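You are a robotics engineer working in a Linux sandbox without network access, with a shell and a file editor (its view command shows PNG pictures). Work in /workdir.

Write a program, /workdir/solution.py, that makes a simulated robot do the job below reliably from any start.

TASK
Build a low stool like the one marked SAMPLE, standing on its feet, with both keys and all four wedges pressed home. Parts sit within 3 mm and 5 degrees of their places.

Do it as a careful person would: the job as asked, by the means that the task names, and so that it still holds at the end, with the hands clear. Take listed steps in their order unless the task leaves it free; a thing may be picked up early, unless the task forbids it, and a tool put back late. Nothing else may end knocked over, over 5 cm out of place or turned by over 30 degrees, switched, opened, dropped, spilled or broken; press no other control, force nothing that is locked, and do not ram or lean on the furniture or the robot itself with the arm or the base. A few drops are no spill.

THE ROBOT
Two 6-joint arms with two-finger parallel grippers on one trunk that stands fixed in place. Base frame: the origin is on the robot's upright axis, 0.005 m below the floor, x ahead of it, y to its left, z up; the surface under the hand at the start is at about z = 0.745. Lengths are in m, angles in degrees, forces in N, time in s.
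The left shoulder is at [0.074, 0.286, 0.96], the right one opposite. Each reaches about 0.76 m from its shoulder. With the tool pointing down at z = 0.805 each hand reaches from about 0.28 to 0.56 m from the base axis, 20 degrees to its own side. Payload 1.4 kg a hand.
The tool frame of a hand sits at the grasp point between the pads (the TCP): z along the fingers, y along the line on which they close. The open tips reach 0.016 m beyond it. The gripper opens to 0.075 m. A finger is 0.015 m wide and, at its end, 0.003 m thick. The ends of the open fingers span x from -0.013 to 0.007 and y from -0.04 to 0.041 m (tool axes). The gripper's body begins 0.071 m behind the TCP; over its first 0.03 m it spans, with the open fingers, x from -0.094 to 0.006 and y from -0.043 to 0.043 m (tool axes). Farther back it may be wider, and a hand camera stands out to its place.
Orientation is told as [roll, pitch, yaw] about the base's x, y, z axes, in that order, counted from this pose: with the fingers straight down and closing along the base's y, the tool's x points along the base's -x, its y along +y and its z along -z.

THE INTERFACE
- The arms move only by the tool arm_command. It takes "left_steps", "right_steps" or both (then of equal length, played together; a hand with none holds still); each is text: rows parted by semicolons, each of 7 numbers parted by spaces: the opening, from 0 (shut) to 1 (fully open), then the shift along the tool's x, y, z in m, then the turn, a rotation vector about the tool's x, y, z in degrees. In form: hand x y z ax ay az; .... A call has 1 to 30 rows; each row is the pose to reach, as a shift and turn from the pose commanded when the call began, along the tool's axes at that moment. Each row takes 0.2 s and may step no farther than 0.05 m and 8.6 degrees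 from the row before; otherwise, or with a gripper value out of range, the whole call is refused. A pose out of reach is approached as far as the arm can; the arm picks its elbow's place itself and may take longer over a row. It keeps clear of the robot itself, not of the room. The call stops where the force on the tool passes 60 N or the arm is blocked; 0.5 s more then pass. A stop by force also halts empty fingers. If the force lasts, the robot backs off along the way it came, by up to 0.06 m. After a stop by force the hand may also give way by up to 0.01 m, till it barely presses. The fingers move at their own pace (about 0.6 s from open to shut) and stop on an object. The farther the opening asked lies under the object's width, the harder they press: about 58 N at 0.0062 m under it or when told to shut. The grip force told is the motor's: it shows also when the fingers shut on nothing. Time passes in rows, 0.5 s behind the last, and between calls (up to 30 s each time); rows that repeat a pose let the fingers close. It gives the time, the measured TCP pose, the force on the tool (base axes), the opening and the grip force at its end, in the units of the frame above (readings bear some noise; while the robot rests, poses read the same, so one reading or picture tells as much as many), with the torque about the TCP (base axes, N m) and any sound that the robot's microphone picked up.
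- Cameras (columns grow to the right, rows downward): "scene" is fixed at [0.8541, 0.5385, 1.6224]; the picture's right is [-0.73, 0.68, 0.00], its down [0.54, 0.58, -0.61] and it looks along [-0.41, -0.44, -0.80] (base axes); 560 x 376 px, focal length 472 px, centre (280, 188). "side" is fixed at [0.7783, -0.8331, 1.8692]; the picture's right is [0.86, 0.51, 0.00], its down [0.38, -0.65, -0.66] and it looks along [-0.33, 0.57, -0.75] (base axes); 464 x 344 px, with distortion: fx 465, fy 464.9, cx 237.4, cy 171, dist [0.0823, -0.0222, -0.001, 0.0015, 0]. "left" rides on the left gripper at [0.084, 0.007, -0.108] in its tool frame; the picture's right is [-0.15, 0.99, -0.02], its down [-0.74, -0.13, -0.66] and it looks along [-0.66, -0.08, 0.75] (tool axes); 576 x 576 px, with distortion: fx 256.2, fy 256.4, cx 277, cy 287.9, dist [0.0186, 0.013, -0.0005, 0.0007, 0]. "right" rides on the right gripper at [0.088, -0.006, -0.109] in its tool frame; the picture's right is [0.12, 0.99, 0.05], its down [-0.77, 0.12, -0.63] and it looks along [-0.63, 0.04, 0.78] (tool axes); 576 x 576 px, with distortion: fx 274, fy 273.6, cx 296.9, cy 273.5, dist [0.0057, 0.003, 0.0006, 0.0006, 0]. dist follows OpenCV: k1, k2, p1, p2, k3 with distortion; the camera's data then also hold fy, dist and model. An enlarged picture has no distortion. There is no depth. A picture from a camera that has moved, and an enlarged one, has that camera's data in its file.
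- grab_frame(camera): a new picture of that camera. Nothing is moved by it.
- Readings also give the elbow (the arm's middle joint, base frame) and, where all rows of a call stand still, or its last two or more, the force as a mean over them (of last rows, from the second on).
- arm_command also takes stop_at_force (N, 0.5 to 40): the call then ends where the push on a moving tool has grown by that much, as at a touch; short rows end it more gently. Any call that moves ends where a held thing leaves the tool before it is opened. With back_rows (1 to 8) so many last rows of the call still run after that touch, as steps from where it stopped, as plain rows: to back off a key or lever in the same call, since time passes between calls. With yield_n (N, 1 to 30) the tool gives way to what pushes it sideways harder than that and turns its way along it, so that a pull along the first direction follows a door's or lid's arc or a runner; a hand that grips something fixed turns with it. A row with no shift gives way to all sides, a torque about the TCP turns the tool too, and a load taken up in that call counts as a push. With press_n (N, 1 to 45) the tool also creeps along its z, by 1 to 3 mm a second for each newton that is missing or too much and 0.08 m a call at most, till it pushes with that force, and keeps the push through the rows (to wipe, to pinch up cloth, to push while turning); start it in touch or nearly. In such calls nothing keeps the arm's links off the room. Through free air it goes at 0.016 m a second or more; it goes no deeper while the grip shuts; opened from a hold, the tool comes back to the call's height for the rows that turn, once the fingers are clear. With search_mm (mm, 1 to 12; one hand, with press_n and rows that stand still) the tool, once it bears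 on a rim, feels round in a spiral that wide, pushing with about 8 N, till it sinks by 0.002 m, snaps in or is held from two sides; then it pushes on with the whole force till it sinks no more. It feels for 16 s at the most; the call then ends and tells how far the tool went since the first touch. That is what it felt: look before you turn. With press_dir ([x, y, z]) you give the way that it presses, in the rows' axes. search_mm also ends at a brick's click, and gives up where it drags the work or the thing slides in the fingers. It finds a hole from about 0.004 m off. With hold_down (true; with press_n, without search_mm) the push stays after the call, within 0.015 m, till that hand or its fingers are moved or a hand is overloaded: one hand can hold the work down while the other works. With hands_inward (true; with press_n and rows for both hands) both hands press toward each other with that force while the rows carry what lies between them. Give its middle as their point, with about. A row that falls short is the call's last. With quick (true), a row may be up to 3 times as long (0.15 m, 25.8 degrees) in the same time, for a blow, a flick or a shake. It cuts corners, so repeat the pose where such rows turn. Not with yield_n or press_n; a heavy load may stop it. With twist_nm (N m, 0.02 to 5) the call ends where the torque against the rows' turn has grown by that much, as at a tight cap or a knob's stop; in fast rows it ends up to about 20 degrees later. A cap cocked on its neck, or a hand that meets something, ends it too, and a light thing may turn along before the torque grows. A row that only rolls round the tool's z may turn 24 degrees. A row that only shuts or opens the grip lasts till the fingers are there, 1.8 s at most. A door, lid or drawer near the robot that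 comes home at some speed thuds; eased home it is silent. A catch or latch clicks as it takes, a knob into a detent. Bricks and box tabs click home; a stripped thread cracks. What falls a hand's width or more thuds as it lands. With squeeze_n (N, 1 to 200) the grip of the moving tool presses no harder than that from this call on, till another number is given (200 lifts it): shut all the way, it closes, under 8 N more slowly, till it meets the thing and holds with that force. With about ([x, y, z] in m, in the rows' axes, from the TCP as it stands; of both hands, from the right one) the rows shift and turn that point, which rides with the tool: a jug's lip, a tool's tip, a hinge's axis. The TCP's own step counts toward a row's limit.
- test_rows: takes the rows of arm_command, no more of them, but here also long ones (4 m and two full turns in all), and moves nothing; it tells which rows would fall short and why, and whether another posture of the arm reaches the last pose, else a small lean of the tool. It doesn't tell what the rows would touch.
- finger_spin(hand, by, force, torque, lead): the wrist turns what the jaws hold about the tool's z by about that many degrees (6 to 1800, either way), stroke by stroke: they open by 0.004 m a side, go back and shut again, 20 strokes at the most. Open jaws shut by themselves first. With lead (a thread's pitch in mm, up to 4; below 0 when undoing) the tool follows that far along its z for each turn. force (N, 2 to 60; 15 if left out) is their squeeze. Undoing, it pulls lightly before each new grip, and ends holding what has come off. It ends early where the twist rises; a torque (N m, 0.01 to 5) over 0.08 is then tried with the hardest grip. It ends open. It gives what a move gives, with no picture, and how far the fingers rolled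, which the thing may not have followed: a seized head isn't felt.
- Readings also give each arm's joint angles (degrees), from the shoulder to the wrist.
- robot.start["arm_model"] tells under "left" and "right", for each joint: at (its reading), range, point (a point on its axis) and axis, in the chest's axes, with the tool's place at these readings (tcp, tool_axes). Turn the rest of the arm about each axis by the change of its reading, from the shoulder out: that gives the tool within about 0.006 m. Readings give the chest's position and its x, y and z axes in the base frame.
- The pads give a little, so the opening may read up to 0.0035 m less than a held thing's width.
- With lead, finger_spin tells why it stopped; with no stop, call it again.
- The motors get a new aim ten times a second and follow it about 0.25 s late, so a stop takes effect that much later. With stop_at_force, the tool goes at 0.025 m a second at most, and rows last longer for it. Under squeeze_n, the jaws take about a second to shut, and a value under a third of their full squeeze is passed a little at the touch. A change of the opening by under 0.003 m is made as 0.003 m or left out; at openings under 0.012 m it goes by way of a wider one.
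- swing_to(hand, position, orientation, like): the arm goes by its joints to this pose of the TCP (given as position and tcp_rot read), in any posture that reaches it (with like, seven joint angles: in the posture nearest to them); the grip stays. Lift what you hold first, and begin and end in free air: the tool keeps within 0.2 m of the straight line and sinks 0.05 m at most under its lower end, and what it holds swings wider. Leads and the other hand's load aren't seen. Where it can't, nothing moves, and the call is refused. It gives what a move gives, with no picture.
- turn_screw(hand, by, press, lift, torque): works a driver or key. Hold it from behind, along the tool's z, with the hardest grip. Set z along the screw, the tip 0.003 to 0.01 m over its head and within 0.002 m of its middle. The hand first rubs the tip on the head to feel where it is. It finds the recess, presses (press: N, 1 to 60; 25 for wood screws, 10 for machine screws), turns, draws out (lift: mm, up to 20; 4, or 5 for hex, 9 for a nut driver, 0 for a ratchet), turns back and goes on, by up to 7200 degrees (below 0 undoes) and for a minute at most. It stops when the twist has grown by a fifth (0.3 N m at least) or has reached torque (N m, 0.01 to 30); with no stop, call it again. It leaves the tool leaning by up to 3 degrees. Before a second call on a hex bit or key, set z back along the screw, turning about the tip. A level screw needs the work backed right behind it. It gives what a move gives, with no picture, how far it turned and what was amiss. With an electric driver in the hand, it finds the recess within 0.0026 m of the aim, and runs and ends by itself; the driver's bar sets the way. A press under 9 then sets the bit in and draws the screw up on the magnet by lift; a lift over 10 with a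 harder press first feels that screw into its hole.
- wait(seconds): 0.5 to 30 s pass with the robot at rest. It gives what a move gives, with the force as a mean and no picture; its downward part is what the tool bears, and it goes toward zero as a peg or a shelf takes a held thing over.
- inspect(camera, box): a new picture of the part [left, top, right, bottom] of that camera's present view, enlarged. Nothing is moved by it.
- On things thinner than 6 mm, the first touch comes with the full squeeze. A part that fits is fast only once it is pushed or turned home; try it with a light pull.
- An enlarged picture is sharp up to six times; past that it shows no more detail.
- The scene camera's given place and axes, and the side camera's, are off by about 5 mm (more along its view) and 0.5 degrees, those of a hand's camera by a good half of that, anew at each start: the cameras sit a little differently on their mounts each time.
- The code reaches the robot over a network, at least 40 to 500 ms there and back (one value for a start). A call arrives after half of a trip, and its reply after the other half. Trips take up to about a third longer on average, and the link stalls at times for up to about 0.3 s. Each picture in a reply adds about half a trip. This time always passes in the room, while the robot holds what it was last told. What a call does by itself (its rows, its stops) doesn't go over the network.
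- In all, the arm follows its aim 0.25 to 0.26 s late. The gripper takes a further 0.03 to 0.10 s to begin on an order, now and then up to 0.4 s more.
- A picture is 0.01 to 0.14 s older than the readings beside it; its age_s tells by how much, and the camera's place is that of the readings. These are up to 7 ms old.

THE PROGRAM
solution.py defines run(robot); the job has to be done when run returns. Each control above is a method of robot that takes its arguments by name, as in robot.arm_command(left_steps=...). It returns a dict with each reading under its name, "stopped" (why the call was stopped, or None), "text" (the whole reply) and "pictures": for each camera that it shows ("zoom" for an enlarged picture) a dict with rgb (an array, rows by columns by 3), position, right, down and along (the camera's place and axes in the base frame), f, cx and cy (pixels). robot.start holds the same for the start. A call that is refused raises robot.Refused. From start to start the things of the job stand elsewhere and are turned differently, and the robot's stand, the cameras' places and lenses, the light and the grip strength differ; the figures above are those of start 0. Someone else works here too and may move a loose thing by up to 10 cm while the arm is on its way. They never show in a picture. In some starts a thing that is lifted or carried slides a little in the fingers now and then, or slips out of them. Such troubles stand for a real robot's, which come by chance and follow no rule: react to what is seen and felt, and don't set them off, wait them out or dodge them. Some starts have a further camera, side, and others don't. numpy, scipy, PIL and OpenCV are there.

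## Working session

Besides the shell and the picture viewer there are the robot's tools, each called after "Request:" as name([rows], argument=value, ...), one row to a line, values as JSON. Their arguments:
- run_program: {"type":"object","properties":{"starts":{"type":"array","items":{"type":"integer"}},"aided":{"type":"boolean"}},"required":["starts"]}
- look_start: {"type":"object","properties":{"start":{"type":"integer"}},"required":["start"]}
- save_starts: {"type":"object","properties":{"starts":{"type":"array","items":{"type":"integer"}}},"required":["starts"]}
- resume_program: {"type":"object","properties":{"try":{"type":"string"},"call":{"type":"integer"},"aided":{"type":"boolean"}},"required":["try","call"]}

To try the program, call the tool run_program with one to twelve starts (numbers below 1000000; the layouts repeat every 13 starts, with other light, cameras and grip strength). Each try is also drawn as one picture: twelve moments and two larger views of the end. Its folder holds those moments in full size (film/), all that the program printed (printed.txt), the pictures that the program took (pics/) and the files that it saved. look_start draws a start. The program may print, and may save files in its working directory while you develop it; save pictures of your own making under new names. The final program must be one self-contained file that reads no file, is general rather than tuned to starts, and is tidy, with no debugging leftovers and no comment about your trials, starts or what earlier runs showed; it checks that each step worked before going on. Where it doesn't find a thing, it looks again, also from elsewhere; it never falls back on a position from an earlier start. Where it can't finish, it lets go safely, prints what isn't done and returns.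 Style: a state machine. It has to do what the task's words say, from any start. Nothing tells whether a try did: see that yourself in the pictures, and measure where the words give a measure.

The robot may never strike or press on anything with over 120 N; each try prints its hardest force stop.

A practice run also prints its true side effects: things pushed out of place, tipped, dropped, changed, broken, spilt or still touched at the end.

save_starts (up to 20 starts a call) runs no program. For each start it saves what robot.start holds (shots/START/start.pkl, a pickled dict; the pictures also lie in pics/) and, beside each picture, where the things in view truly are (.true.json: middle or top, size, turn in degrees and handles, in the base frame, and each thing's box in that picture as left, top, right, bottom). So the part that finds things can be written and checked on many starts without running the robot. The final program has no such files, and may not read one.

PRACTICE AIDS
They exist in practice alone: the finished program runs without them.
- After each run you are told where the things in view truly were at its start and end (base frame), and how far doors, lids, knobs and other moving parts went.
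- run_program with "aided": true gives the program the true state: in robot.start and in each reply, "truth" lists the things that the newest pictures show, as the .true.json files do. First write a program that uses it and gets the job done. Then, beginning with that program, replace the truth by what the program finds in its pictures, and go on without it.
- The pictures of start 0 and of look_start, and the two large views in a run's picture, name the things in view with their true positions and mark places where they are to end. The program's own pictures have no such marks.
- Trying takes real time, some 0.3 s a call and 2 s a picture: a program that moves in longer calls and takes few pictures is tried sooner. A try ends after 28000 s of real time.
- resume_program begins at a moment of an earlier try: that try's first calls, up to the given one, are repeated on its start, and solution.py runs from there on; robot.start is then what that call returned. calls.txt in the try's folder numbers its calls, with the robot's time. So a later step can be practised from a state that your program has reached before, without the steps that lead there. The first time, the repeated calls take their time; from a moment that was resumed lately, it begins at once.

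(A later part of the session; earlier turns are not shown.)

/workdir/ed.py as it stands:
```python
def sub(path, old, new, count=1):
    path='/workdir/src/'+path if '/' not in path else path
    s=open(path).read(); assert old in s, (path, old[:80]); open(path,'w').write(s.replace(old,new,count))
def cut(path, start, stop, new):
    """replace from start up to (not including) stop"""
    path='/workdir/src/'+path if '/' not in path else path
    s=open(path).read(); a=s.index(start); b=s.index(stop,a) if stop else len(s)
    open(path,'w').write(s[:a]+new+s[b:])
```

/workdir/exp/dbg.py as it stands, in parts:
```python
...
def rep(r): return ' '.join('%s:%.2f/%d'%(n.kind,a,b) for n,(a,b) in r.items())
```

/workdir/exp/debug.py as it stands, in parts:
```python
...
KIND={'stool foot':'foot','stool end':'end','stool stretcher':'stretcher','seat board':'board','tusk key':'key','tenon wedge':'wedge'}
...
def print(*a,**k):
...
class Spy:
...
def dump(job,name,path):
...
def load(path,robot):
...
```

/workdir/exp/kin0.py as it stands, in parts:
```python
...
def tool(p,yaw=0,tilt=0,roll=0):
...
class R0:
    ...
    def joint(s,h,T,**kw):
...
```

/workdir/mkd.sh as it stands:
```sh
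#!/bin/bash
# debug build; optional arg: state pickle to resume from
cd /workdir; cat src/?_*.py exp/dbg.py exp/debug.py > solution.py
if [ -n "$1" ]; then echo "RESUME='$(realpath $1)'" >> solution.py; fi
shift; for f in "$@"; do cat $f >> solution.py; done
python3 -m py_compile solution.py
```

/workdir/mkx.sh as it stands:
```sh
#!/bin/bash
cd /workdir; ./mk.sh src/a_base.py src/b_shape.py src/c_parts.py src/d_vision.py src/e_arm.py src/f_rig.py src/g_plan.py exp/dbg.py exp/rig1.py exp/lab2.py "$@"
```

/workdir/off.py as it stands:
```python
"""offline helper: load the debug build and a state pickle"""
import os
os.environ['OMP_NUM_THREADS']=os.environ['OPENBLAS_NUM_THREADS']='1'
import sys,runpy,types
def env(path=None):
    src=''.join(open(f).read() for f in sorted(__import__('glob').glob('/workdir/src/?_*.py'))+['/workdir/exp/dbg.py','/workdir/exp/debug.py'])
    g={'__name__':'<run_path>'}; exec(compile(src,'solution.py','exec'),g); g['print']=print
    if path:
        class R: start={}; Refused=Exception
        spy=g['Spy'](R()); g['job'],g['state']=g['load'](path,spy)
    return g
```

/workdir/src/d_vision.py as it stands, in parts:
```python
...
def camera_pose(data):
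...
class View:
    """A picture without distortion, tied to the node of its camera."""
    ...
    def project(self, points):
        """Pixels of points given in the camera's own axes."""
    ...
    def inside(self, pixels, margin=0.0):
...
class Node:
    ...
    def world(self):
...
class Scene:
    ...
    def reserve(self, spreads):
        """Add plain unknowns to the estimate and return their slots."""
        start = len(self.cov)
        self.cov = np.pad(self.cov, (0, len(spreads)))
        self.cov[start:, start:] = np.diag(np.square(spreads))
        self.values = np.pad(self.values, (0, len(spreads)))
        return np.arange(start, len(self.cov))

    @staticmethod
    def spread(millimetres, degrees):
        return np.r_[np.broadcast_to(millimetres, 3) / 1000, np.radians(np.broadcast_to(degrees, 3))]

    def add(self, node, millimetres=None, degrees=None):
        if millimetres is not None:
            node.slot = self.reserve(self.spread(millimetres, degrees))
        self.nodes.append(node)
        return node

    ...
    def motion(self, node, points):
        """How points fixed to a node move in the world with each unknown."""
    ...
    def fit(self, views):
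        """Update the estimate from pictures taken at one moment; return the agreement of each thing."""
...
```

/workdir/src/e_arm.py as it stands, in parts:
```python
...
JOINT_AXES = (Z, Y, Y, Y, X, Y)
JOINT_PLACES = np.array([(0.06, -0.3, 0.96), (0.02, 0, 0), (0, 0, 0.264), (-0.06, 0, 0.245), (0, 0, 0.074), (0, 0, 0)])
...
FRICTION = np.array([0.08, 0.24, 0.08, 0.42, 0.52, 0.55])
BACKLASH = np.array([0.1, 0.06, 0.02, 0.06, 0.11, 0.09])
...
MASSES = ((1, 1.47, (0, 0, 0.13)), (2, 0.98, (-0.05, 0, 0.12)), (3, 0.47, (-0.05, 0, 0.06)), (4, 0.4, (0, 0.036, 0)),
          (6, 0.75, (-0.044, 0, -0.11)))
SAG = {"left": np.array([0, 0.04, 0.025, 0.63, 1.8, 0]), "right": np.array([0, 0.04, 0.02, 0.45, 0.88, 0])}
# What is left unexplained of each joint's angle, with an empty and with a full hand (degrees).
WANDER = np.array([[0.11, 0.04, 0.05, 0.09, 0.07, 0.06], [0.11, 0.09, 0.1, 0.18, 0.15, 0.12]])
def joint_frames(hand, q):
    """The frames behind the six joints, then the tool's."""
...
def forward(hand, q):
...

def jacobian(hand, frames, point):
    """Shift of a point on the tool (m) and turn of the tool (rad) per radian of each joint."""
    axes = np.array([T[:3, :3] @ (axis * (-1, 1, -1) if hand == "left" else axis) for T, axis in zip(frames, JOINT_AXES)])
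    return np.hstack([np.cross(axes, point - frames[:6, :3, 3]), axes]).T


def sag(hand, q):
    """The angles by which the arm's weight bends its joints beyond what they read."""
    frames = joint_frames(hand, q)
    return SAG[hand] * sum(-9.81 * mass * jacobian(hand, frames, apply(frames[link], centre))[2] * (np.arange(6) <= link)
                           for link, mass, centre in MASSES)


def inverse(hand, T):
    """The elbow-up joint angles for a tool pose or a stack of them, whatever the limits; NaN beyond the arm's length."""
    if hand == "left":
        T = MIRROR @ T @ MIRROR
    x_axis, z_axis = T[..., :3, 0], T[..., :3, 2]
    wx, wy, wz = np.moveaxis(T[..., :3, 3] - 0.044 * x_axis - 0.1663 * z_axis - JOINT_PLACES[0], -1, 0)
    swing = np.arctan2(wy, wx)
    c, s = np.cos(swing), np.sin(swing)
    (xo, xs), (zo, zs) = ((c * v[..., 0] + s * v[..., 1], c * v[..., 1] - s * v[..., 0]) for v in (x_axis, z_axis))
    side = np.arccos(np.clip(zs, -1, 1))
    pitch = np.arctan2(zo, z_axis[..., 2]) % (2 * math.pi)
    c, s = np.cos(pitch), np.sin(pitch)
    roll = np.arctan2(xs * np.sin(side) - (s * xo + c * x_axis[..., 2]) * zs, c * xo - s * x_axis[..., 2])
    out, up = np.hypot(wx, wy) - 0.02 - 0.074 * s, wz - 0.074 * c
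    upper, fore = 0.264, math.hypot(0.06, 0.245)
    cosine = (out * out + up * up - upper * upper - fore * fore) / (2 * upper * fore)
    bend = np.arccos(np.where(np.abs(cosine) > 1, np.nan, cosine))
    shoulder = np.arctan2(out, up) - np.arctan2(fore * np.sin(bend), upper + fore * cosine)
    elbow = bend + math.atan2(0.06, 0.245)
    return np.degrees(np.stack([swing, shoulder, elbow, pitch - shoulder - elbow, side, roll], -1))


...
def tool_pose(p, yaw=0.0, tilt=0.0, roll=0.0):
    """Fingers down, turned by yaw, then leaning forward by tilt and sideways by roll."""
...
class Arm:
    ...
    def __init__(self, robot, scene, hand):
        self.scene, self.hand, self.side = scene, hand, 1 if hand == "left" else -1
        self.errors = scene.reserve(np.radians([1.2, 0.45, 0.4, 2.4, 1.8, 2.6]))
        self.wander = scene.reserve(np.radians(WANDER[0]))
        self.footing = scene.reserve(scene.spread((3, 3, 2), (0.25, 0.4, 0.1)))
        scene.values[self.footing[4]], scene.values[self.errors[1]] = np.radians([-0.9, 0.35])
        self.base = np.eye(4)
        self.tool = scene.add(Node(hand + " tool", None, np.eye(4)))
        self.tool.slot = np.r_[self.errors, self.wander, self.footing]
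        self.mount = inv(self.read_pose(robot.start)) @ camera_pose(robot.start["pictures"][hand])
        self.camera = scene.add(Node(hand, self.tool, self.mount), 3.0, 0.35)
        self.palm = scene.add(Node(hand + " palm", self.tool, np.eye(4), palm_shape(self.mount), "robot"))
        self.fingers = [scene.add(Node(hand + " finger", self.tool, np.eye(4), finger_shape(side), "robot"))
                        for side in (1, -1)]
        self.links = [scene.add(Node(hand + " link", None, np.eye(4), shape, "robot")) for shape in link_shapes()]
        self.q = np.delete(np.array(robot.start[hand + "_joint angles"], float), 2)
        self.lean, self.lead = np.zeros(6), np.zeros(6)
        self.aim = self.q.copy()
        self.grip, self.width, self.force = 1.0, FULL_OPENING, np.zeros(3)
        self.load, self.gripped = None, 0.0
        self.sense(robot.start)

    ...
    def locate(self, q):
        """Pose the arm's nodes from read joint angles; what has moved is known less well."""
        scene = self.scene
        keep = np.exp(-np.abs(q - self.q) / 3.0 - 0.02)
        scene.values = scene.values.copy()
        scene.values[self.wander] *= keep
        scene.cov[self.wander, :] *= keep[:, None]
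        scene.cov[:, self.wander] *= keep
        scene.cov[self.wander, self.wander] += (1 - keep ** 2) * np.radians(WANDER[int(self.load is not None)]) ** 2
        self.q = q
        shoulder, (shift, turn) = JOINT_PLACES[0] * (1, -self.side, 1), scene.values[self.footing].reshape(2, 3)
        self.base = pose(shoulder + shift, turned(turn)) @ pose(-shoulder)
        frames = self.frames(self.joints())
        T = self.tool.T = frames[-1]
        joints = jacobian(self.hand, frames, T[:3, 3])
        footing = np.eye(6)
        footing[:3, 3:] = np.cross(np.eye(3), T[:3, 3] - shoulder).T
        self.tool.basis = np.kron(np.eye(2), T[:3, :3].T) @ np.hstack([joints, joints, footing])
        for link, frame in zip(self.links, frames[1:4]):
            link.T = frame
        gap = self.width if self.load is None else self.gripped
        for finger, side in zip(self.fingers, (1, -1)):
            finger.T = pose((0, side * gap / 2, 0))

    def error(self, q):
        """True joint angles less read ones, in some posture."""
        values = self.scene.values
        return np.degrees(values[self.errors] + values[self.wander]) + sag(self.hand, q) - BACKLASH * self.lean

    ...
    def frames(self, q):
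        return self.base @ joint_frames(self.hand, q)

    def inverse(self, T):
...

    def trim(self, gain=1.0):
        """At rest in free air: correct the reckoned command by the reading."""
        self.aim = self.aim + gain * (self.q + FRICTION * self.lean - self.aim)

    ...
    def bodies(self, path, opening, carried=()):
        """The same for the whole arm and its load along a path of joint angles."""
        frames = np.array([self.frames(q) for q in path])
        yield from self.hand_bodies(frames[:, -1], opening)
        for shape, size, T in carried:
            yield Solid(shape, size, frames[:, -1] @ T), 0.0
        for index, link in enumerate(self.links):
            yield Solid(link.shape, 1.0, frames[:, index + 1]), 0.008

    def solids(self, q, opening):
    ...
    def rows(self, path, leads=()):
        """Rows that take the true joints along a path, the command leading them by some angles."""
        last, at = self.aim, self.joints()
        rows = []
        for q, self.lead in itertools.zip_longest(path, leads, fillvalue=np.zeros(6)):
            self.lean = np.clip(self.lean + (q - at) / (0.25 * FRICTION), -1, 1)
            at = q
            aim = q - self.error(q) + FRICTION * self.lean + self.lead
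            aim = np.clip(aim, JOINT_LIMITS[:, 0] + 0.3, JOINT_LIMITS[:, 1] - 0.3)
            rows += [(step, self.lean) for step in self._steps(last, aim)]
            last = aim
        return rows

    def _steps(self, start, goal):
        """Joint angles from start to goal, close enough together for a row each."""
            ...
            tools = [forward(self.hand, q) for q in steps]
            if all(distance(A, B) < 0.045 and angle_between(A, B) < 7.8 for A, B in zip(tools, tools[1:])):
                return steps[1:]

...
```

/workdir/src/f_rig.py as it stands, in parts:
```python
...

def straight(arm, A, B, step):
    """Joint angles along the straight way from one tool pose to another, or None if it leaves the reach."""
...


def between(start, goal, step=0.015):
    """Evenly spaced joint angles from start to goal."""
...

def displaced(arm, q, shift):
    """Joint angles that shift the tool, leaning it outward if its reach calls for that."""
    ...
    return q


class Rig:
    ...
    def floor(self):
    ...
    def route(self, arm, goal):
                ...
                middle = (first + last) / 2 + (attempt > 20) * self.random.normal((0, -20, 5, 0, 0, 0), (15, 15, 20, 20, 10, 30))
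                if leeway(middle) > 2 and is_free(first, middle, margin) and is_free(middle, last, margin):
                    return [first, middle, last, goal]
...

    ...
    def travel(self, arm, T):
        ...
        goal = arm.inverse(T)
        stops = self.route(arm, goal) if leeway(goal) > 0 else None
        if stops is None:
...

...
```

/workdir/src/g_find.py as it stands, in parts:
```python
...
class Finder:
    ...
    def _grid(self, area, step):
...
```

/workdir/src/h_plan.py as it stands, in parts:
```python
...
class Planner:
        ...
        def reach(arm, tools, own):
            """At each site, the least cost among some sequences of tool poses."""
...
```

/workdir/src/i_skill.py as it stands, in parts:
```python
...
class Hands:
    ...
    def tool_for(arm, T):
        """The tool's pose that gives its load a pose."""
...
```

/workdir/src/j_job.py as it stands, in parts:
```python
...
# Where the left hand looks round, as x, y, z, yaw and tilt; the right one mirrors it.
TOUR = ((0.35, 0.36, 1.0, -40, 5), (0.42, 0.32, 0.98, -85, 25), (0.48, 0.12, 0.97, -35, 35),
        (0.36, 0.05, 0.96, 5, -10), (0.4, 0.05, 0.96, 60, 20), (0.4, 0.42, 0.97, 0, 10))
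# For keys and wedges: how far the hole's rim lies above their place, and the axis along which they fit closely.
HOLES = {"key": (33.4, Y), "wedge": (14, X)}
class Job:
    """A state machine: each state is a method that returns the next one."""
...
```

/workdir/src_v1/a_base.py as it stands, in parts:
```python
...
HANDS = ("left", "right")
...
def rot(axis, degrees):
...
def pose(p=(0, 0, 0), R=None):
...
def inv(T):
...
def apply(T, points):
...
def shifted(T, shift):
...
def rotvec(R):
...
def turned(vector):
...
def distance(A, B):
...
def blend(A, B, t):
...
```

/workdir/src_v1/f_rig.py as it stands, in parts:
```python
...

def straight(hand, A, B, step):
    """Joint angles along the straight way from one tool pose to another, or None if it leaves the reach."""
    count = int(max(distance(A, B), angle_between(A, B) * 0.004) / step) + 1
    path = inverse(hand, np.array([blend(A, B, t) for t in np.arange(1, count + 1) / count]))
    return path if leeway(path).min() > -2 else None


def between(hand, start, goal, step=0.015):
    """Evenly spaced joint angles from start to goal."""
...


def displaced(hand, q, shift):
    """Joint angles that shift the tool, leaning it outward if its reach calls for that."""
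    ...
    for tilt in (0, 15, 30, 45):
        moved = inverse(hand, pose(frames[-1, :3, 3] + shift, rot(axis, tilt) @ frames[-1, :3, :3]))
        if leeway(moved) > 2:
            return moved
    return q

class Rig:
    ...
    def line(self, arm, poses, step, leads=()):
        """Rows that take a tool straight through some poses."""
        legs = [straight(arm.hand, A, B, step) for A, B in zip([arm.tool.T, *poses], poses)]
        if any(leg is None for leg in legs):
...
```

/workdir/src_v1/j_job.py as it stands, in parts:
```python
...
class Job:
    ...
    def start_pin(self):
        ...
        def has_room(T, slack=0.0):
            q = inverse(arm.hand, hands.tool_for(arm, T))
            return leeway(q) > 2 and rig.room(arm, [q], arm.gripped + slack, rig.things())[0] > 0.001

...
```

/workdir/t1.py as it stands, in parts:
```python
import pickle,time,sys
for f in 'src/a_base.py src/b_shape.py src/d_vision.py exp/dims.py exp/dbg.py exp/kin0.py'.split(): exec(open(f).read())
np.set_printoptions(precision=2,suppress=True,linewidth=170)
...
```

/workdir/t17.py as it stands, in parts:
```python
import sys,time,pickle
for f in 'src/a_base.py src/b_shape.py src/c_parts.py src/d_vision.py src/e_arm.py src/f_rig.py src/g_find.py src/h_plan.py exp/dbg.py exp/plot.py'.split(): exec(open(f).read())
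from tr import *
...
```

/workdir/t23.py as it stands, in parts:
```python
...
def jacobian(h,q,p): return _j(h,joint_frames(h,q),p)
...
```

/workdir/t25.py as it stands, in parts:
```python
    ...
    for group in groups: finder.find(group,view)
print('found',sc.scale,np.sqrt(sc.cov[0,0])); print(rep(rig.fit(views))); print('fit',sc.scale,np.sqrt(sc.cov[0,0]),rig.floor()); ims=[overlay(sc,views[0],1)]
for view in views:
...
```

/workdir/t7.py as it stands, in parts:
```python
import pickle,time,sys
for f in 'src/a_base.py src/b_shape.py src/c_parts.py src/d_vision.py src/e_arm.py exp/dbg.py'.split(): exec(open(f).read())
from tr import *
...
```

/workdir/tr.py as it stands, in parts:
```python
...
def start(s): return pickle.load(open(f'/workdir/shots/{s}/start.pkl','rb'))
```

```bash
cd /workdir && cat > t26.py <<'E'
from t23 import *
D=pickle.load(open(sys.argv[1]+'/cal.pkl','rb'))
A=np.array([p for k,p in D['things']]); Bt=np.array([min((t['centre'] for t in D['truth'] if KIND.get(t['name'])==k),key=lambda c:np.linalg.norm(c-p)) for k,p in D['things']])
a=(A[:,0]+1j*A[:,1]); b=Bt[:,0]+1j*Bt[:,1]; m=np.vdot(a-a.mean(),b-b.mean())/np.vdot(a-a.mean(),a-a.mean()); R=rot(Z,np.degrees(np.angle(m)))
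print(abs(m),np.degrees(np.angle(m)),np.abs((a-a.mean())*m+b.mean()-b).max())
for v in sorted([v for v in D['views'] if v['hand']==sys.argv[2]],key=lambda v:v['q'][2]):
    C=v['tool']@v['cam']; C=pose(abs(m)*R@(C[:3,3]-A.mean(0))+Bt.mean(0),R@C[:3,:3]); T=C@inv(v['mount']); F=forward(v['hand'],v['q'])
    P=forward(v['hand'],v['q']+[-.5,.35,0,6.4,-.5,2.8]+sag('left',v['q'])); P=pose((.06,.3,.96),rot(Y,-.8))@pose((-.06,-.3,-.96))@P
    print(v['q'].round(),'err',((T-F)[:3,3]*1000).round(),round(distance(T,F)*1000),'model',((P-F)[:3,3]*1000).round(),'diff',((T-P)[:3,3]*1000).round(1),np.degrees(rotvec(T[:3,:3]@P[:3,:3].T)).round(1))
E
python3 t26.py runs/036_start10 left
```

```text
0.9937972595255049 -0.7906715026744572 0.0005703720249795131
[ 13.  44.  39.  80.  84. -30.] err [-13.   4. -11.] 18 model [-29.   7.  -3.] diff [16.3 -3.1 -8.1] [-0.  -0.4 -0.1]
[ 14.  54.  50.  73.  95. 109.] err [ -9.  14. -11.] 20 model [-25.  10.  -3.] diff [16.   3.9 -7.8] [-0.1 -0.6 -0.2]
[-24.  43.  50.  54.  47. -52.] err [ -4. -10. -15.] 18 model [-25.  -8. -11.] diff [21.  -1.9 -3.9] [ 0.7 -0.5 -0.2]
[12. 48. 56. 75. 86. 34.] err [-5.  5. -4.] 8 model [-25.   6.   5.] diff [20.2 -0.9 -8.7] [-0.2 -0.6 -0.4]
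[ 43.  48.  60.  30. 114.  26.] err [  8.  12. -20.] 25 model [-17.  19. -18.] diff [25.2 -6.4 -2.5] [-0.6 -0.7 -0.9]
[  4.  46.  68.  42.  68. -53.] err [ -9.  -1. -12.] 15 model [-30.   4.  -8.] diff [21.6 -5.2 -4.6] [ 0.2 -0.8 -0.5]
[ -6.  41.  70.  57.  83. -45.] err [-7. -4. -8.] 11 model [-31.  -2.  -1.] diff [24.1 -2.1 -6.4] [ 0.5 -0.6 -0.3]
[ 34.  39.  71.  65.  99. 100.] err [ 5. 17. -9.] 20 model [-20.  18.  -2.] diff [25.6 -0.4 -6.4] [-0.4 -0.8 -0.9]
[ -4.  36.  72.  66.  91. -62.] err [-5. -5. -6.] 9 model [-31.  -1.   1.] diff [25.6 -3.8 -6.9] [ 0.3 -0.9 -0.4]
[ -0.  42.  75.  48.  87. -21.] err [-5. -2. -8.] 9 model [-30.   0.  -2.] diff [25.8 -2.6 -5.8] [ 0.3 -0.7 -0.3]
[ 13.  27.  85.  56.  72. -77.] err [-5.  2. -9.] 10 model [-30.   9.  -3.] diff [24.5 -6.8 -5.6] [ 0.  -1.  -0.7]
[ -18.   27.   89.   60.   76. -103.] err [ -3. -11.  -7.] 14 model [-30.  -7.  -1.] diff [27.2 -4.2 -6.1] [ 0.7 -0.6 -0.6]
[-27.  10.  92.  70.  48. -88.] err [  3. -15.  -6.] 17 model [-26. -11.  -1.] diff [29.2 -4.6 -4.3] [ 0.8 -0.7 -0.7]
[-8. 26. 93. 41. 91.  1.] err [ 2. -8. -9.] 12 model [-29.  -4.  -3.] diff [31.5 -3.3 -5.4] [ 0.3 -0.9 -0.8]
[-12.   4.  94.  58.  79. -36.] err [  1.  -8. -12.] 14 model [-30.  -6.  -6.] diff [31.4 -1.5 -6. ] [ 0.4 -0.8 -0.5]
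[18. 15. 97. 21. 93.  1.] err [  5.   5. -21.] 22 model [-24.   8. -17.] diff [29.2 -3.8 -3.3] [-0.2 -0.8 -0.6]
[ 53.  26.  98.  49. 104.  88.] err [ 10.  23. -10.] 28 model [-15.  23.  -3.] diff [25.   0.1 -7.2] [-0.6 -0.1 -0.8]
[ 19.  35. 100.  -4.  70. -23.] err [  1.   5. -20.] 21 model [-24.  11. -18.] diff [25.4 -5.6 -2.3] [-0.1 -0.8 -0.6]
[-12.   8. 100.  50.  72. -53.] err [ -0. -10. -10.] 14 model [-30.  -6.  -5.] diff [30.2 -4.6 -4.9] [ 0.6 -0.8 -0.7]
[ 27.  -1. 107.  64.  86. -46.] err [-2.  9. -7.] 12 model [-28.  13.   0.] diff [26.3 -4.2 -7.2] [-0.3 -0.7 -0.4]
[ -8.   6. 107.  63.  73.  81.] err [ 4. -1. -8.] 9 model [-23.  -2.   2.] diff [27.4  1.4 -9.4] [ 0.3 -1.  -0.8]
[ 32.  14. 111.  42. 109.  66.] err [  6.  16. -10.] 19 model [-23.  15.  -3.] diff [28.5  0.5 -6.5] [-0.5 -0.6 -0.4]
[ 20.  19. 111.  21.  69. -43.] err [ -2.   6. -14.] 15 model [-28.  11.  -9.] diff [25.6 -5.4 -4.7] [-0.  -0.8 -0.5]
[-25.  23. 112.  23.  82. -28.] err [  4. -16. -10.] 19 model [-27. -14.  -5.] diff [31.7 -1.8 -5.3] [ 0.7 -0.6 -0.7]
[ 44.  14. 114.   7. 117.  28.] err [  9.  12. -20.] 25 model [-17.  17. -17.] diff [26.1 -5.1 -3.3] [-0.7 -0.5 -0.9]
[ 37.  10. 121.  24. 105.  35.] err [  6.  16. -13.] 21 model [-22.  17.  -7.] diff [28.3 -1.5 -5.9] [-0.5 -0.5 -0.6]
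[-33.  12. 127.  35.  51. -93.] err [  3. -19.  -5.] 20 model [-25. -15.  -1.] diff [28.1 -4.4 -4.3] [ 0.9 -0.6 -0.7]
[ -1.  -9. 129.  38.  91.   0.] err [  2.  -4. -10.] 11 model [-29.  -2.  -3.] diff [31.1 -1.9 -6.8] [ 0.1 -0.8 -0.9]
[-21.   4. 133.  10.  66. -41.] err [  3. -14. -14.] 20 model [-27. -11. -10.] diff [30.6 -3.1 -4.2] [ 0.8 -0.7 -0.7]
[ 13. -11. 134.  16.  62. -37.] err [  1.   2. -17.] 17 model [-27.   7. -13.] diff [27.1 -4.4 -3.7] [ 0.1 -0.9 -0.6]
```

```bash
cd /workdir && cat > t26.py <<'E'
from t23 import *
from scipy.optimize import least_squares
import json
rows=[]
for f in sorted(glob.glob('runs/0*/cal.pkl')):
  D=pickle.load(open(f,'rb'))
  A=np.array([p for k,p in D['things']]); Bt=np.array([min((t['centre'] for t in D['truth'] if KIND.get(t['name'])==k),key=lambda c:np.linalg.norm(c-p)) for k,p in D['things']])
  a=(A[:,0]+1j*A[:,1]); b=Bt[:,0]+1j*Bt[:,1]; m=np.vdot(a-a.mean(),b-b.mean())/np.vdot(a-a.mean(),a-a.mean()); R=rot(Z,np.degrees(np.angle(m)))
  for h in HANDS:
    V=[v for v in D['views'] if v['hand']==h]; Cs=[]
    for v in V:
        C=v['tool']@v['cam']; Cs.append(pose(abs(m)*R@(C[:3,3]-A.mean(0))+Bt.mean(0),R@C[:3,:3])); v['sag']=sag(h,v['q'])-v['lean']*[.05,.05,.01,.04,.09,.055]
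    sh=np.array([.06,.3 if h=='left' else -.3,.96])
    def res(x,mode,lam):
        out=[]
        for v,C in zip(V,Cs):
            q=v['q']+x[:6]+v['sag']; Bs=pose(sh+x[6:9]/1000,turned(np.radians(x[9:12])))@pose(-sh); T=forward(h,q)
            if mode=='A': T=Bs@T
            else:
                qj=v['q'] if mode=='B' else q; T0=forward(h,qj); J=jacobian(h,qj,T0[:3,3]); d=np.r_[(Bs@T0-T0)[:3,3],np.radians(x[9:12])]
                T=forward(h,q+np.degrees(J.T@np.linalg.solve(J@J.T+lam**2*np.eye(6),d)))
            P=T@v['mount']@pose(x[12:15]/1000,turned(np.radians(x[15:18])))
            r=np.r_[(C-P)[:3,3]*1000,np.degrees(rotvec(C[:3,:3]@P[:3,:3].T))]
            J=jacobian(h,q,P[:3,3])*np.r_[[1000*np.pi/180]*3,1,1,1][:,None]*[.1,.02,.02,.06,.03,.02]
            out.append(np.linalg.solve(np.linalg.cholesky(J@J.T+np.diag([.03]*3+[.001]*3)),r))
        return np.r_[np.concatenate(out),x/np.r_[[3]*6,[30]*3,1,1,.1,3,3,3,.3,.3,.3]]
    o=[(2*r.cost/180,r.x) for r in (least_squares(res,np.zeros(18),args=a,max_nfev=5) for a in (('A',0),('B',0.01),('C',0.01),('B',0.02)))]
    x=min(o,key=lambda t:t[0])[1]; print(f[5:16],h,np.array([c for c,_ in o]),*[x[i:j].round(1) for i,j in ((0,6),(6,9),(9,12),(12,15))],flush=True)
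    j=json.load(open(f[:-7]+'pics/000_%s.json'%h)); rows.append((h,x,inverse(h,camera_pose(j)@inv(V[0]['mount']))))
pickle.dump(rows,open('a.pkl','wb'))
E
time python3 t26.py
```

```text
036_start10 left [118.6  115.18 116.08 116.73] [-0.2  2.6 -2.2  5.3 -0.5  1.6] [ 9.4 -0.4  0.1] [ 0.1 -0.8  0.2] [-0.1  2.   4.7]
036_start10 right [2.4  1.83 1.93 1.67] [0.4 0.  0.4 1.6 1.4 0.7] [ 8.9 -0.1 -1.1] [-0.1 -0.8  0. ] [0.7 1.9 7.6]
036_start12 left [1.38 1.37 1.35 1.36] [-0.6  0.4  0.7 -0.2 -2.2  0.9] [ 3.2  3.2 -0.1] [ 0.1 -1.4 -0. ] [-1.2 -0.3 -5.8]
036_start12 right [1.44 1.53 1.5  1.8 ] [-0.7  0.2 -0.1  2.7 -2.   2.6] [10.8 -3.3 -0.9] [-0.2 -0.5 -0. ] [ 1.5 -0.7 -2.3]
036_start5/ left [0.91 0.89 0.88 1.01] [ 0.1  0.1 -0.1 -1.5  0.4  0.3] [-5.8 -0.6 -0.2] [-0.1 -0.7 -0. ] [-3.4 -0.7 -2.6]
036_start5/ right [2.45 2.47 2.57 2.78] [-0.3  0.6  0.3  1.7 -1.1 -4.7] [ 9.4  2.8 -0.8] [-0.1 -1.  -0.1] [-1.4 -0.8  2.6]
037_start0/ left [1.77 1.8  1.8  1.86] [-0.4  0.4  0.5  0.4 -1.2  0.5] [ 4.4  1.8 -0.4] [ 0.1 -1.1 -0. ] [-0.3  1.8  1.8]
037_start0/ right [0.99 1.02 0.99 1.02] [-0.6  0.6 -0.1 -0.7 -2.1 -3.1] [-2.5 -0.1 -0.3] [-0.1 -1.2 -0. ] [-2.1  1.5 -1.2]
037_start11 left [0.97 1.03 1.   1.11] [-0.4  0.5 -0.2  1.8 -2.  -0.5] [ 7.6  2.5 -2. ] [ 0.1 -1.   0. ] [-2.7 -0.5 -3.4]
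037_start11 right [1.07 1.06 1.09 1.1 ] [0.3 0.1 0.4 0.5 0.4 1.9] [ 4.7 -2.3 -0.7] [ 0.1 -0.9  0. ] [-0.7  2.2 -0.8]
037_start9/ left [1.08 1.11 1.1  1.12] [ 0.1  0.7 -0.4  1.   0.5  1.9] [ 2.5  0.7 -1.9] [-0.  -1.1 -0. ] [-3.2 -2.4  5. ]
037_start9/ right [3.11 2.92 3.23 3.31] [ 0.2 -0.2  0.1 -3.1  0.3 -0.7] [-11.7  -0.8   0.8] [ 0.1 -0.6  0. ] [-0.7  2.9  2.2]
real	0m36.812s
user	0m36.332s
sys	0m0.416s
```

```bash
cd /workdir && python3 - <<'E'
s=open('t26.py').read()
s=s.replace("for h in HANDS:","for h in [h for h in HANDS if (f[9:16],h) in (('start10','left'),('start9/','right'),('start12','right'))]:")
s=s.replace("T=forward(h,q+np.degrees(J.T@np.linalg.solve(J@J.T+lam**2*np.eye(6),d)))","""dq=np.degrees(np.linalg.solve(J,d))
                if mode in 'DE':
                    dq=np.degrees(np.linalg.solve(J,np.r_[x[6:9]/1000,0,0,0]))
                k=min(1,(11+x[18])/max(1e-9,np.linalg.norm(dq,lam)))
                T=forward(h,q+k*dq) if mode in 'BC' else shifted(Bs@forward(h,q+k*dq),-x[6:9]/1000) if mode=='D' else shifted(Bs@T,(k-1)*x[6:9]/1000)""")
s=s.replace(".3,.3,.3]]",".3,.3,.3,30]]").replace("np.zeros(18),args=a,max_nfev=5","np.r_[np.zeros(6),25*(h=='left'),np.zeros(12)],args=a,max_nfev=12").replace("(('A',0),('B',0.01),('C',0.01),('B',0.02))","(('A',0),('B',np.inf),('B',2),('C',np.inf),('D',np.inf),('E',np.inf),('E',2))").replace("(12,15))]","(12,15),(18,19))]")
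s=s.replace("pickle.dump","#")
open('t27.py','w').write(s)
E
time python3 t27.py
```

```text
036_start10 left [38.22  1.15  1.16  1.62  2.92  3.57  3.59] [-0.4  0.2  0.7  5.1 -0.4  2.8] [25.3  2.2 -3. ] [ 0.1 -1.  -0.5] [-0.4  1.6  3.5] [-2.3]
036_start12 right [1.21 1.21 1.21 1.19 1.17 1.21 1.21] [-0.7  0.2 -0.1  2.7 -2.1  2.5] [11.5 -3.4 -1.3] [-0.2 -0.5 -0. ] [ 1.9 -0.5 -2.6] [0.]
037_start9/ right [2.43 2.35 2.35 2.42 2.42 2.43 2.43] [ 0.2 -0.   0.1 -3.2  0.3 -0.2] [-12.7  -0.3   2. ] [ 0.1 -0.6  0. ] [-2.2  2.7  2.7] [0.]
real	0m26.112s
user	0m25.711s
sys	0m0.396s
```

```bash
cd /workdir && for f in f_rig h_plan i_skill j_job; do cp src_v1/$f.py src/; done && python3 - <<'E'
from ed import *
import re
cut('e_arm.py','def jacobian(','def inverse(','''def joint_axes(hand, frames):
    axes = np.array(JOINT_AXES) * ((-1, 1, -1) if hand == "left" else 1)
    return np.einsum("nij,nj->ni", frames[:6, :3, :3], axes)


def jacobian(hand, frames, point):
    """Shift of a point on the tool (m) and turn of the tool (rad) per radian of each joint."""
    axes = joint_axes(hand, frames)
    return np.hstack([np.cross(axes, point - frames[:6, :3, 3]), axes]).T


def sag(hand, frames):
    """The angles by which the arm's weight bends its joints beyond what they read."""
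    moments = sum(mass * (apply(frames[link], centre) - frames[:6, :3, 3]) * (np.arange(6) <= link)[:, None]
                  for link, mass, centre in MASSES)
    return SAG[hand] * -9.81 * np.cross(joint_axes(hand, frames), moments)[:, 2]


def bounded(angles):
    return angles / np.maximum(np.abs(angles).max(-1, keepdims=True) / MOST_SKEW, 1)


''')
sub('e_arm.py','# What is left unexplained','MOST_SKEW = 8.6  # degrees by which a shift of the whole workspace can set a joint off\n# What is left unexplained')
cut('e_arm.py','        self.errors = scene.reserve','        self.tool = scene.add','''        self.shoulder = JOINT_PLACES[0] * (1, -self.side, 1)
        self.errors = scene.reserve(np.radians([0.5, 0.35, 0.4, 2.5, 1.7, 2.5]))
        self.wander = scene.reserve(np.radians(WANDER[0]))
        self.skew = scene.reserve(scene.spread((2, 2, 1.5), (0.15, 0.35, 0.15)))
        scene.values[[self.skew[4], self.errors[1]]] = np.radians([-0.9, 0.35])
        # The joints may be off by degrees, yet in mid-reach the fingertips are off by millimetres only.
        usual = tool_pose((0.42, 0.3 * self.side, 0.85))
        scene.tie(self.skew[:3], self.errors, -jacobian(hand, joint_frames(hand, inverse(hand, usual)), usual[:3, 3])[:3])
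''')
sub('e_arm.py','self.wander, self.footing]','self.wander, self.skew]')
cut('e_arm.py','        shoulder, (shift, turn)','        for link, frame in zip','''        frames = joint_frames(self.hand, self.joints())
        T = self.tool.T = frames[-1]
        local = np.kron(np.eye(2), T[:3, :3].T) @ jacobian(self.hand, frames, T[:3, 3])
        nudged = self.skewing(joint_frames(self.hand, q), 1e-5 * np.eye(7, 6))
        self.tool.basis = np.hstack([local, local, local @ np.radians(nudged[:6] - nudged[6]).T / 1e-5])
''')
cut('e_arm.py','    def error(self, q):','    def trim(','''    def skewing(self, frames, nudges=0.0):
        """The angles by which the joints are off through the shift and turn of the whole workspace."""
        point, twist = frames[-1, :3, 3], np.eye(6)
        twist[:3, 3:] = np.cross(np.eye(3), point - self.shoulder).T
        effect = np.linalg.lstsq(jacobian(self.hand, frames, point), twist, rcond=None)[0]
        return bounded(np.degrees((self.scene.values[self.skew] + nudges) @ effect.T))

    def error(self, q):
        """True joint angles less read ones, at some read ones."""
        values, frames = self.scene.values, joint_frames(self.hand, q)
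        steady = np.degrees(values[self.errors] + values[self.wander]) - BACKLASH * self.lean
        return steady + sag(self.hand, frames) + self.skewing(frames)

    def joints(self):
        return self.q + self.error(self.q)

    def reading(self, true):
        """What the motors would read at some true joint angles."""
        q = true
        for _ in range(12):
            miss = true - q - self.error(q)
            q = q + 0.85 * miss
            if np.abs(miss).max() < 0.01:
                break
        return q

    def leeway(self, T):
        """Roughly how many degrees the motors stay within their limits at a tool pose or a stack of them."""
        shift, turn = 0.1 * self.scene.values[self.skew].reshape(2, 3)
        true = inverse(self.hand, T)
        nudged = inverse(self.hand, pose(self.shoulder + shift, turned(turn)) @ pose(-self.shoulder) @ T)
        read = true - bounded(10 * (nudged - true)) - np.degrees(self.scene.values[self.errors])
        return np.fmin(leeway(read), (true[..., 2] - 22) / 2)

    def strain(self, T):
        """A cost for tool poses that grows toward the arm's limits and is infinite close to them."""
        room = self.leeway(T)
        return np.where(room > 2.5, 30 / np.maximum(room + 1, 1) ** 1.5, np.inf)

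''')
sub('e_arm.py','self.frames(self.joints())','joint_frames(self.hand, self.joints())')
sub('e_arm.py','self.frames(q)','joint_frames(self.hand, q)')
sub('e_arm.py','q - self.error(q) + FRICTION','self.reading(q) + FRICTION')
s=open('src/h_plan.py').read(); s=re.sub(r'\bstrain\(([\w.]+)\.hand, ',r'\1.strain(',s); open('src/h_plan.py','w').write(s)
sub('f_rig.py','''def straight(hand,''','def straight(arm,')
sub('f_rig.py','''    path = inverse(hand, np.array([blend(A, B, t) for t in np.arange(1, count + 1) / count]))
    return path if leeway(path).min() > -2 else None''','''    poses = np.array([blend(A, B, t) for t in np.arange(1, count + 1) / count])
    return inverse(arm.hand, poses) if arm.leeway(poses).min() > -3 else None''')
sub('f_rig.py','def displaced(hand,','def displaced(arm,'); sub('f_rig.py','displaced(hand,','displaced(arm,',9)
sub('f_rig.py','frames = joint_frames(hand, q)','frames = joint_frames(arm.hand, q)')
sub('f_rig.py','''        moved = inverse(hand, pose(frames[-1, :3, 3] + shift, rot(axis, tilt) @ frames[-1, :3, :3]))
        if leeway(moved) > 2:
            return moved''','''        moved = pose(frames[-1, :3, 3] + shift, rot(axis, tilt) @ frames[-1, :3, :3])
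        if arm.leeway(moved) > 2:
            return inverse(arm.hand, moved)''')
sub('f_rig.py','between(hand, ','between(',9)
sub('f_rig.py','leeway(middle) > 2','leeway(middle) > 8')
sub('f_rig.py','if leeway(goal) > 0','if arm.leeway(T) > -1')
sub('f_rig.py','straight(arm.hand,','straight(arm,'); sub('i_skill.py','straight(arm.hand,','straight(arm,')
sub('j_job.py','''            q = inverse(arm.hand, hands.tool_for(arm, T))
            return leeway(q) > 2 and rig.room(arm, [q],''','''            tool = hands.tool_for(arm, T)
            return arm.leeway(tool) > 1 and rig.room(arm, [inverse(arm.hand, tool)],''')
sub('d_vision.py','''    @staticmethod
    def spread(''','''    def tie(self, slots, others, matrix):
        """Expect some unknowns to follow others linearly."""
        mixing = np.eye(len(self.cov))
        mixing[np.ix_(slots, others)] = matrix
        self.cov = mixing @ self.cov @ mixing.T

    @staticmethod
    def spread(''')
s=open('t25.py').read().replace('footing','skew').replace("print('found',sc.scale,np.sqrt(sc.cov[0,0])); print(rep(rig.fit(views))); print('fit',sc.scale,np.sqrt(sc.cov[0,0]),rig.floor());","rig.fit(views);"); open('t25.py','w').write(s)
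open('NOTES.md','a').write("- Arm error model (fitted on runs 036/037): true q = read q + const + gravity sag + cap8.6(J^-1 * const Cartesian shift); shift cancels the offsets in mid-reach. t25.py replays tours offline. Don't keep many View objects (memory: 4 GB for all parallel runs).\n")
E
(for d in 036_start10 036_start12 036_start5; do python3 t25.py $d 12; done > o1.txt 2>&1 &  for d in 037_start11 037_start0 037_start9; do python3 t25.py $d 12; done > o2.txt 2>&1; wait); cat o1.txt o2.txt | cut -c1-150| sed 's/base.*//'
```

```text
    5 scale 0.9396 floor 750.1 [-0.2  0.3  0.6  5.1 -0.4  2.8] mount [-0.3  2.3  2.7] [0.8 0.7 0.6] 
    11 scale 0.9392 floor 749.1 [-0.3  0.3  0.7  5.  -0.4  2.8] mount [-0.7  1.4  3.5] [0.7 0.3 0.3] 
left 2/3.0(91) 1/1.1(92) 2/1.4(92) 3/2.1(94) 5/1.3(89) 4/2.8(94) 4/1.5(93) 2/0.6(97) 1/0.8(95) 1/1.0(91) 1/0.7(93) 3/2.3(94)
    5 scale 0.9396 floor 748.8 [0.5 0.2 0.4 1.5 1.3 0.7] mount [0.4 2.1 7. ] [0.7 0.6 0.5] 
    11 scale 0.9395 floor 748.7 [0.5 0.1 0.4 1.5 1.4 0.7] mount [0.7 1.7 7.1] [0.7 0.3 0.3] 
right 1/1.0(93) 1/1.3(93) 2/1.9(88) 1/0.4(90) 2/0.8(91) 1/0.8(87) 2/1.2(86) 1/0.7(91) 1/1.0(89) 1/0.5(90) 1/0.5(89) 0/0.3(84)
runs/036_start10 true scale 0.9393 floor 749 err [-0.1 -0.5 -0.4] [0.3 0.3 0.4]
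    5 scale 0.9707 floor 732.5 [-0.3  0.4  0.7 -0.3 -2.2  1. ] mount [-1.5  0.3 -5.6] [0.8 0.5 0.5] 
    11 scale 0.9709 floor 732.9 [-0.4  0.5  0.6 -0.2 -2.2  0.9] mount [-1.3  0.  -6.1] [0.8 0.3 0.3] 
left 0/1.1(85) 0/0.6(90) 1/1.3(89) 1/1.0(91) 1/0.5(91) 1/0.9(91) 2/0.6(93) 0/0.6(90) 1/0.7(86) 4/1.4(87) 0/0.4(88) 1/0.6(88)
    5 scale 0.9706 floor 731.1 [-0.7  0.3 -0.   2.6 -2.1  2.5] mount [ 1.7 -0.8 -2.8] [0.8 0.7 0.6] 
    11 scale 0.9701 floor 731.3 [-0.8  0.2 -0.   2.7 -2.1  2.5] mount [ 2.  -0.3 -2.8] [0.8 0.3 0.3] 
right 2/1.9(92) 2/2.0(93) 1/0.9(90) 3/1.6(92) 3/0.8(92) 0/0.4(79) 1/1.2(90) 1/1.4(89) 1/0.6(90) 0/0.5(90) 0/0.1(89) 0/0.6(89)
runs/036_start12 true scale 0.9679 floor 730 err [-1.6 -0.3  0.9] [0.8 0.4 0.3]
    5 scale 0.9406 floor 737.4 [ 0.1 -0.1  0.  -1.5  0.3  0.4] mount [-3.5  0.6 -3.4] [0.8 1.  0.6] 
    11 scale 0.9408 floor 736.6 [ 0.   0.   0.  -1.5  0.3  0.3] mount [-3.4 -0.4 -2.7] [0.7 0.4 0.3] 
left 0/0.9(94) 1/1.0(94) 3/2.9(93) 1/0.6(93) 1/0.7(89) 1/0.8(92) 4/2.1(93) 0/0.5(90) 1/1.7(94) 1/0.9(91) 1/1.3(92) 0/0.3(95)
    5 scale 0.9411 floor 737.2 [-0.3  0.4  0.3  2.  -1.  -5.3] mount [ 0.2 -0.6  2. ] [0.8 0.4 0.4] 
    11 scale 0.9408 floor 737.1 [-0.3  0.5  0.4  1.8 -1.  -5.3] mount [ 0.1 -0.8  2.1] [0.8 0.3 0.2] 
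right 0/0.8(93) 0/1.1(90) 3/1.4(94) 1/0.9(90) 0/0.4(90) 2/1.5(92) 0/0.5(92) 1/0.7(93) 1/0.6(96) 1/0.9(96) 2/1.5(89) 1/1.0(95)
runs/036_start5 true scale 0.9429 floor 736 err [-0.2  0.6  0.8] [0.5 0.4 0.2]
    5 scale 0.9642 floor 746.6 [-0.2  0.5  0.   1.7 -2.  -0.4] mount [-2.9  0.  -3.5] [0.8 0.6 0.4] 
    11 scale 0.9648 floor 746.4 [-0.3  0.6 -0.3  1.9 -1.9 -0.5] mount [-2.8 -0.2 -3.5] [0.8 0.3 0.2] 
left 1/1.8(93) 2/0.9(93) 1/0.7(95) 0/0.6(94) 1/1.8(94) 2/1.1(93) 2/1.9(95) 0/0.6(93) 0/0.3(98) 1/0.5(91) 1/0.7(88) 1/1.7(96)
    5 scale 0.9651 floor 746.0 [0.3 0.  0.2 0.8 0.3 1.9] mount [-0.7  2.3 -0.6] [0.7 0.3 0.3] 
    11 scale 0.9656 floor 745.7 [0.3 0.1 0.3 0.6 0.4 1.9] mount [-0.6  2.1 -0.7] [0.7 0.2 0.2] 
right 2/2.0(88) 1/1.2(94) 2/0.8(93) 1/0.6(88) 1/0.3(92) 1/0.6(81) 1/0.5(93) 1/0.4(90) 1/1.0(87) 1/1.2(92) 2/0.7(93) 2/0.3(89)
runs/037_start11 true scale 0.9679 floor 745 err [-2.  -0.5  0.8] [0.2 0.3 0.3]
    5 scale 0.9887 floor 746.4 [-0.2  0.4  0.5  0.3 -1.2  0.5] mount [-0.5  2.1  1.9] [0.8 0.7 0.4] 
    11 scale 0.9885 floor 746.7 [-0.2  0.3  0.4  0.5 -1.2  0.5] mount [-0.2  2.2  1.7] [0.7 0.3 0.3] 
left 1/1.6(87) 1/1.0(89) 1/0.8(88) 0/0.5(89) 0/1.3(86) 0/0.6(89) 1/1.2(88) 1/0.1(89) 0/0.3(91) 2/0.7(89) 1/1.3(88) 0/0.3(81)
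    5 scale 0.9882 floor 747.4 [-0.5  0.6  0.2 -0.9 -2.1 -3.1] mount [-2.2  2.  -1. ] [0.8 0.8 0.8] 
    11 scale 0.9880 floor 747.3 [-0.5  0.6  0.1 -0.8 -2.2 -3.1] mount [-2.1  1.5 -0.8] [0.8 0.3 0.3] 
right 0/1.1(90) 1/0.9(90) 2/2.1(90) 1/0.9(92) 0/0.3(92) 1/0.6(96) 1/0.3(96) 1/0.8(95) 0/0.2(95) 0/0.5(94) 1/0.6(94) 3/1.4(90)
runs/037_start0 true scale 0.9893 floor 745 err [-0.2 -1.2  2.3] [0.4 0.4 0.3]
    5 scale 0.9388 floor 736.9 [ 0.2  0.5 -0.1  0.8  0.4  2. ] mount [-3.8 -1.4  4.6] [0.8 0.6 0.4] 
    11 scale 0.9398 floor 736.4 [ 0.1  0.6 -0.3  0.9  0.5  1.9] mount [-3.4 -2.1  5.1] [0.8 0.3 0.2] 
left 2/4.6(92) 1/1.2(92) 1/0.7(88) 0/0.7(91) 0/0.3(93) 1/0.9(94) 2/1.3(96) 1/0.4(91) 1/0.6(96) 0/0.4(95) 0/0.1(93) 0/0.4(95)
    5 scale 0.9398 floor 735.6 [ 0.2 -0.1  0.  -3.1  0.2 -0.1] mount [-1.9  3.7  2.5] [0.8 0.9 0.6] 
    11 scale 0.9397 floor 735.7 [ 0.2 -0.  -0.  -3.1  0.3 -0.1] mount [-1.8  3.5  2.4] [0.7 0.3 0.2] 
right 2/2.2(83) 1/1.1(83) 1/1.5(86) 1/0.7(86) 1/0.5(86) 2/0.3(79) 0/0.4(80) 1/1.3(83) 1/1.0(87) 1/0.9(85) 1/0.5(87) 0/0.3(86)
runs/037_start9 true scale 0.9393 floor 735 err [-0.5 -0.3  1. ] [0.3 0.4 0.3]
```

```bash
cd /workdir && cat > t28.py <<'E'
import off,glob,pickle,sys,json
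g=off.env(); globals().update({k:v for k,v in g.items() if k!='__name__'})
class R: start={}; Refused=Exception
spy=Spy(R()); load('runs/037_start0/state_000.pkl',spy)
job=Job(spy); rig=job.rig; sc=job.scene; arm=rig.arms['left']; v=View(spy.start['pictures']['left'],arm.camera)
G=job.finder._grid(np.array([(.38,-.35),(.75,.45)]),.03)
idx=np.r_[arm.camera.slot,arm.errors,arm.skew]; P0=np.zeros((23,23)); P0[:18,:18]=sc.cov[np.ix_(idx,idx)]; P0[18:,18:]=np.diag([.004,.004,.004,.005,.004])**2
C=[]; other=rig.arms['right']; obs=other.solids(inverse('right',tool_pose((.29,-.34,1.02),45,15)),.075)
for c in itertools.product((.3,.38,.46,.54),(.05,.2,.35,.45),(.96,),range(-120,121,20),(-20,0,20,45)):
    T=tool_pose(c[:3],*c[3:])
    if arm.leeway(T)<10: continue
    arm.locate(inverse('left',T)); W=arm.camera.world(); L=apply(inv(W),G); px=v.project(L)
    if np.mean(v.inside(px,20)&(px[:,1]<330)&(L[:,2]>.05))<.4 or rig.room(arm,[arm.q],.075,obs,limit=.04)[0]<.04: continue
    pts=apply(W,.1*np.eye(3)); M=sc.motion(arm.camera,pts).reshape(9,-1); d=pts-(.5,0,.74)
    H=np.c_[M[:,idx],np.tile(np.eye(3),(3,1)),np.cross(Z,d).ravel(),d.ravel()]; N=M[:,arm.wander]*np.radians(WANDER[0]); C.append((c,H.T@np.linalg.solve(N@N.T+np.eye(9)*.0002**2,H)))
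print(len(C))
def cost(S): P=np.linalg.inv(np.linalg.inv(P0)+sum(C[i][1] for i in S)); return np.trace(P[:3,:3])+.01*np.trace(P[3:6,3:6]),np.sqrt(np.diag(P))[:3]*1000
for n in (5,6,8):
    S=list(range(n))
    for _ in range(3):
        for k in range(n): S[k]=min(range(len(C)),key=lambda i:cost(S[:k]+[i]+S[k+1:])[0]+(i in S[:k]+S[k+1:]))
    print(n,(cost(S)[1]*100).round(),sorted([C[i][0] for i in S],key=lambda c:c[3]))
E
python3 t28.py
```

```text
179
5 [76. 32. 27.] [(0.46, 0.2, 0.96, -120, -20), (0.3, 0.2, 0.96, -80, 45), (0.38, 0.2, 0.96, 0, 0), (0.3, 0.2, 0.96, 20, 45), (0.46, 0.05, 0.96, 80, -20)]
6 [76. 31. 24.] [(0.46, 0.2, 0.96, -120, -20), (0.3, 0.05, 0.96, -60, 45), (0.3, 0.35, 0.96, -20, 45), (0.3, 0.2, 0.96, -20, 0), (0.3, 0.2, 0.96, 40, 45), (0.38, 0.2, 0.96, 100, -20)]
8 [75. 26. 20.] [(0.46, 0.2, 0.96, -120, -20), (0.3, 0.2, 0.96, -80, 45), (0.54, 0.05, 0.96, -60, 45), (0.3, 0.05, 0.96, -40, 0), (0.38, 0.2, 0.96, 0, 0), (0.3, 0.2, 0.96, 20, 45), (0.3, 0.2, 0.96, 40, 45), (0.46, 0.05, 0.96, 80, -20)]
```

```bash
cd /workdir && python3 - <<'E'
from ed import *
cut('j_job.py','TOUR = (','# For keys','''TOUR = ((0.38, 0.2, 0.96, 0, 0), (0.38, 0.2, 0.96, 100, -20), (0.3, 0.2, 0.96, 40, 45), (0.3, 0.2, 0.96, -80, 45),
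        (0.46, 0.2, 0.96, -120, -20))
''')
E
./mkd.sh "" exp/x.py
```

```text
(no output)
```

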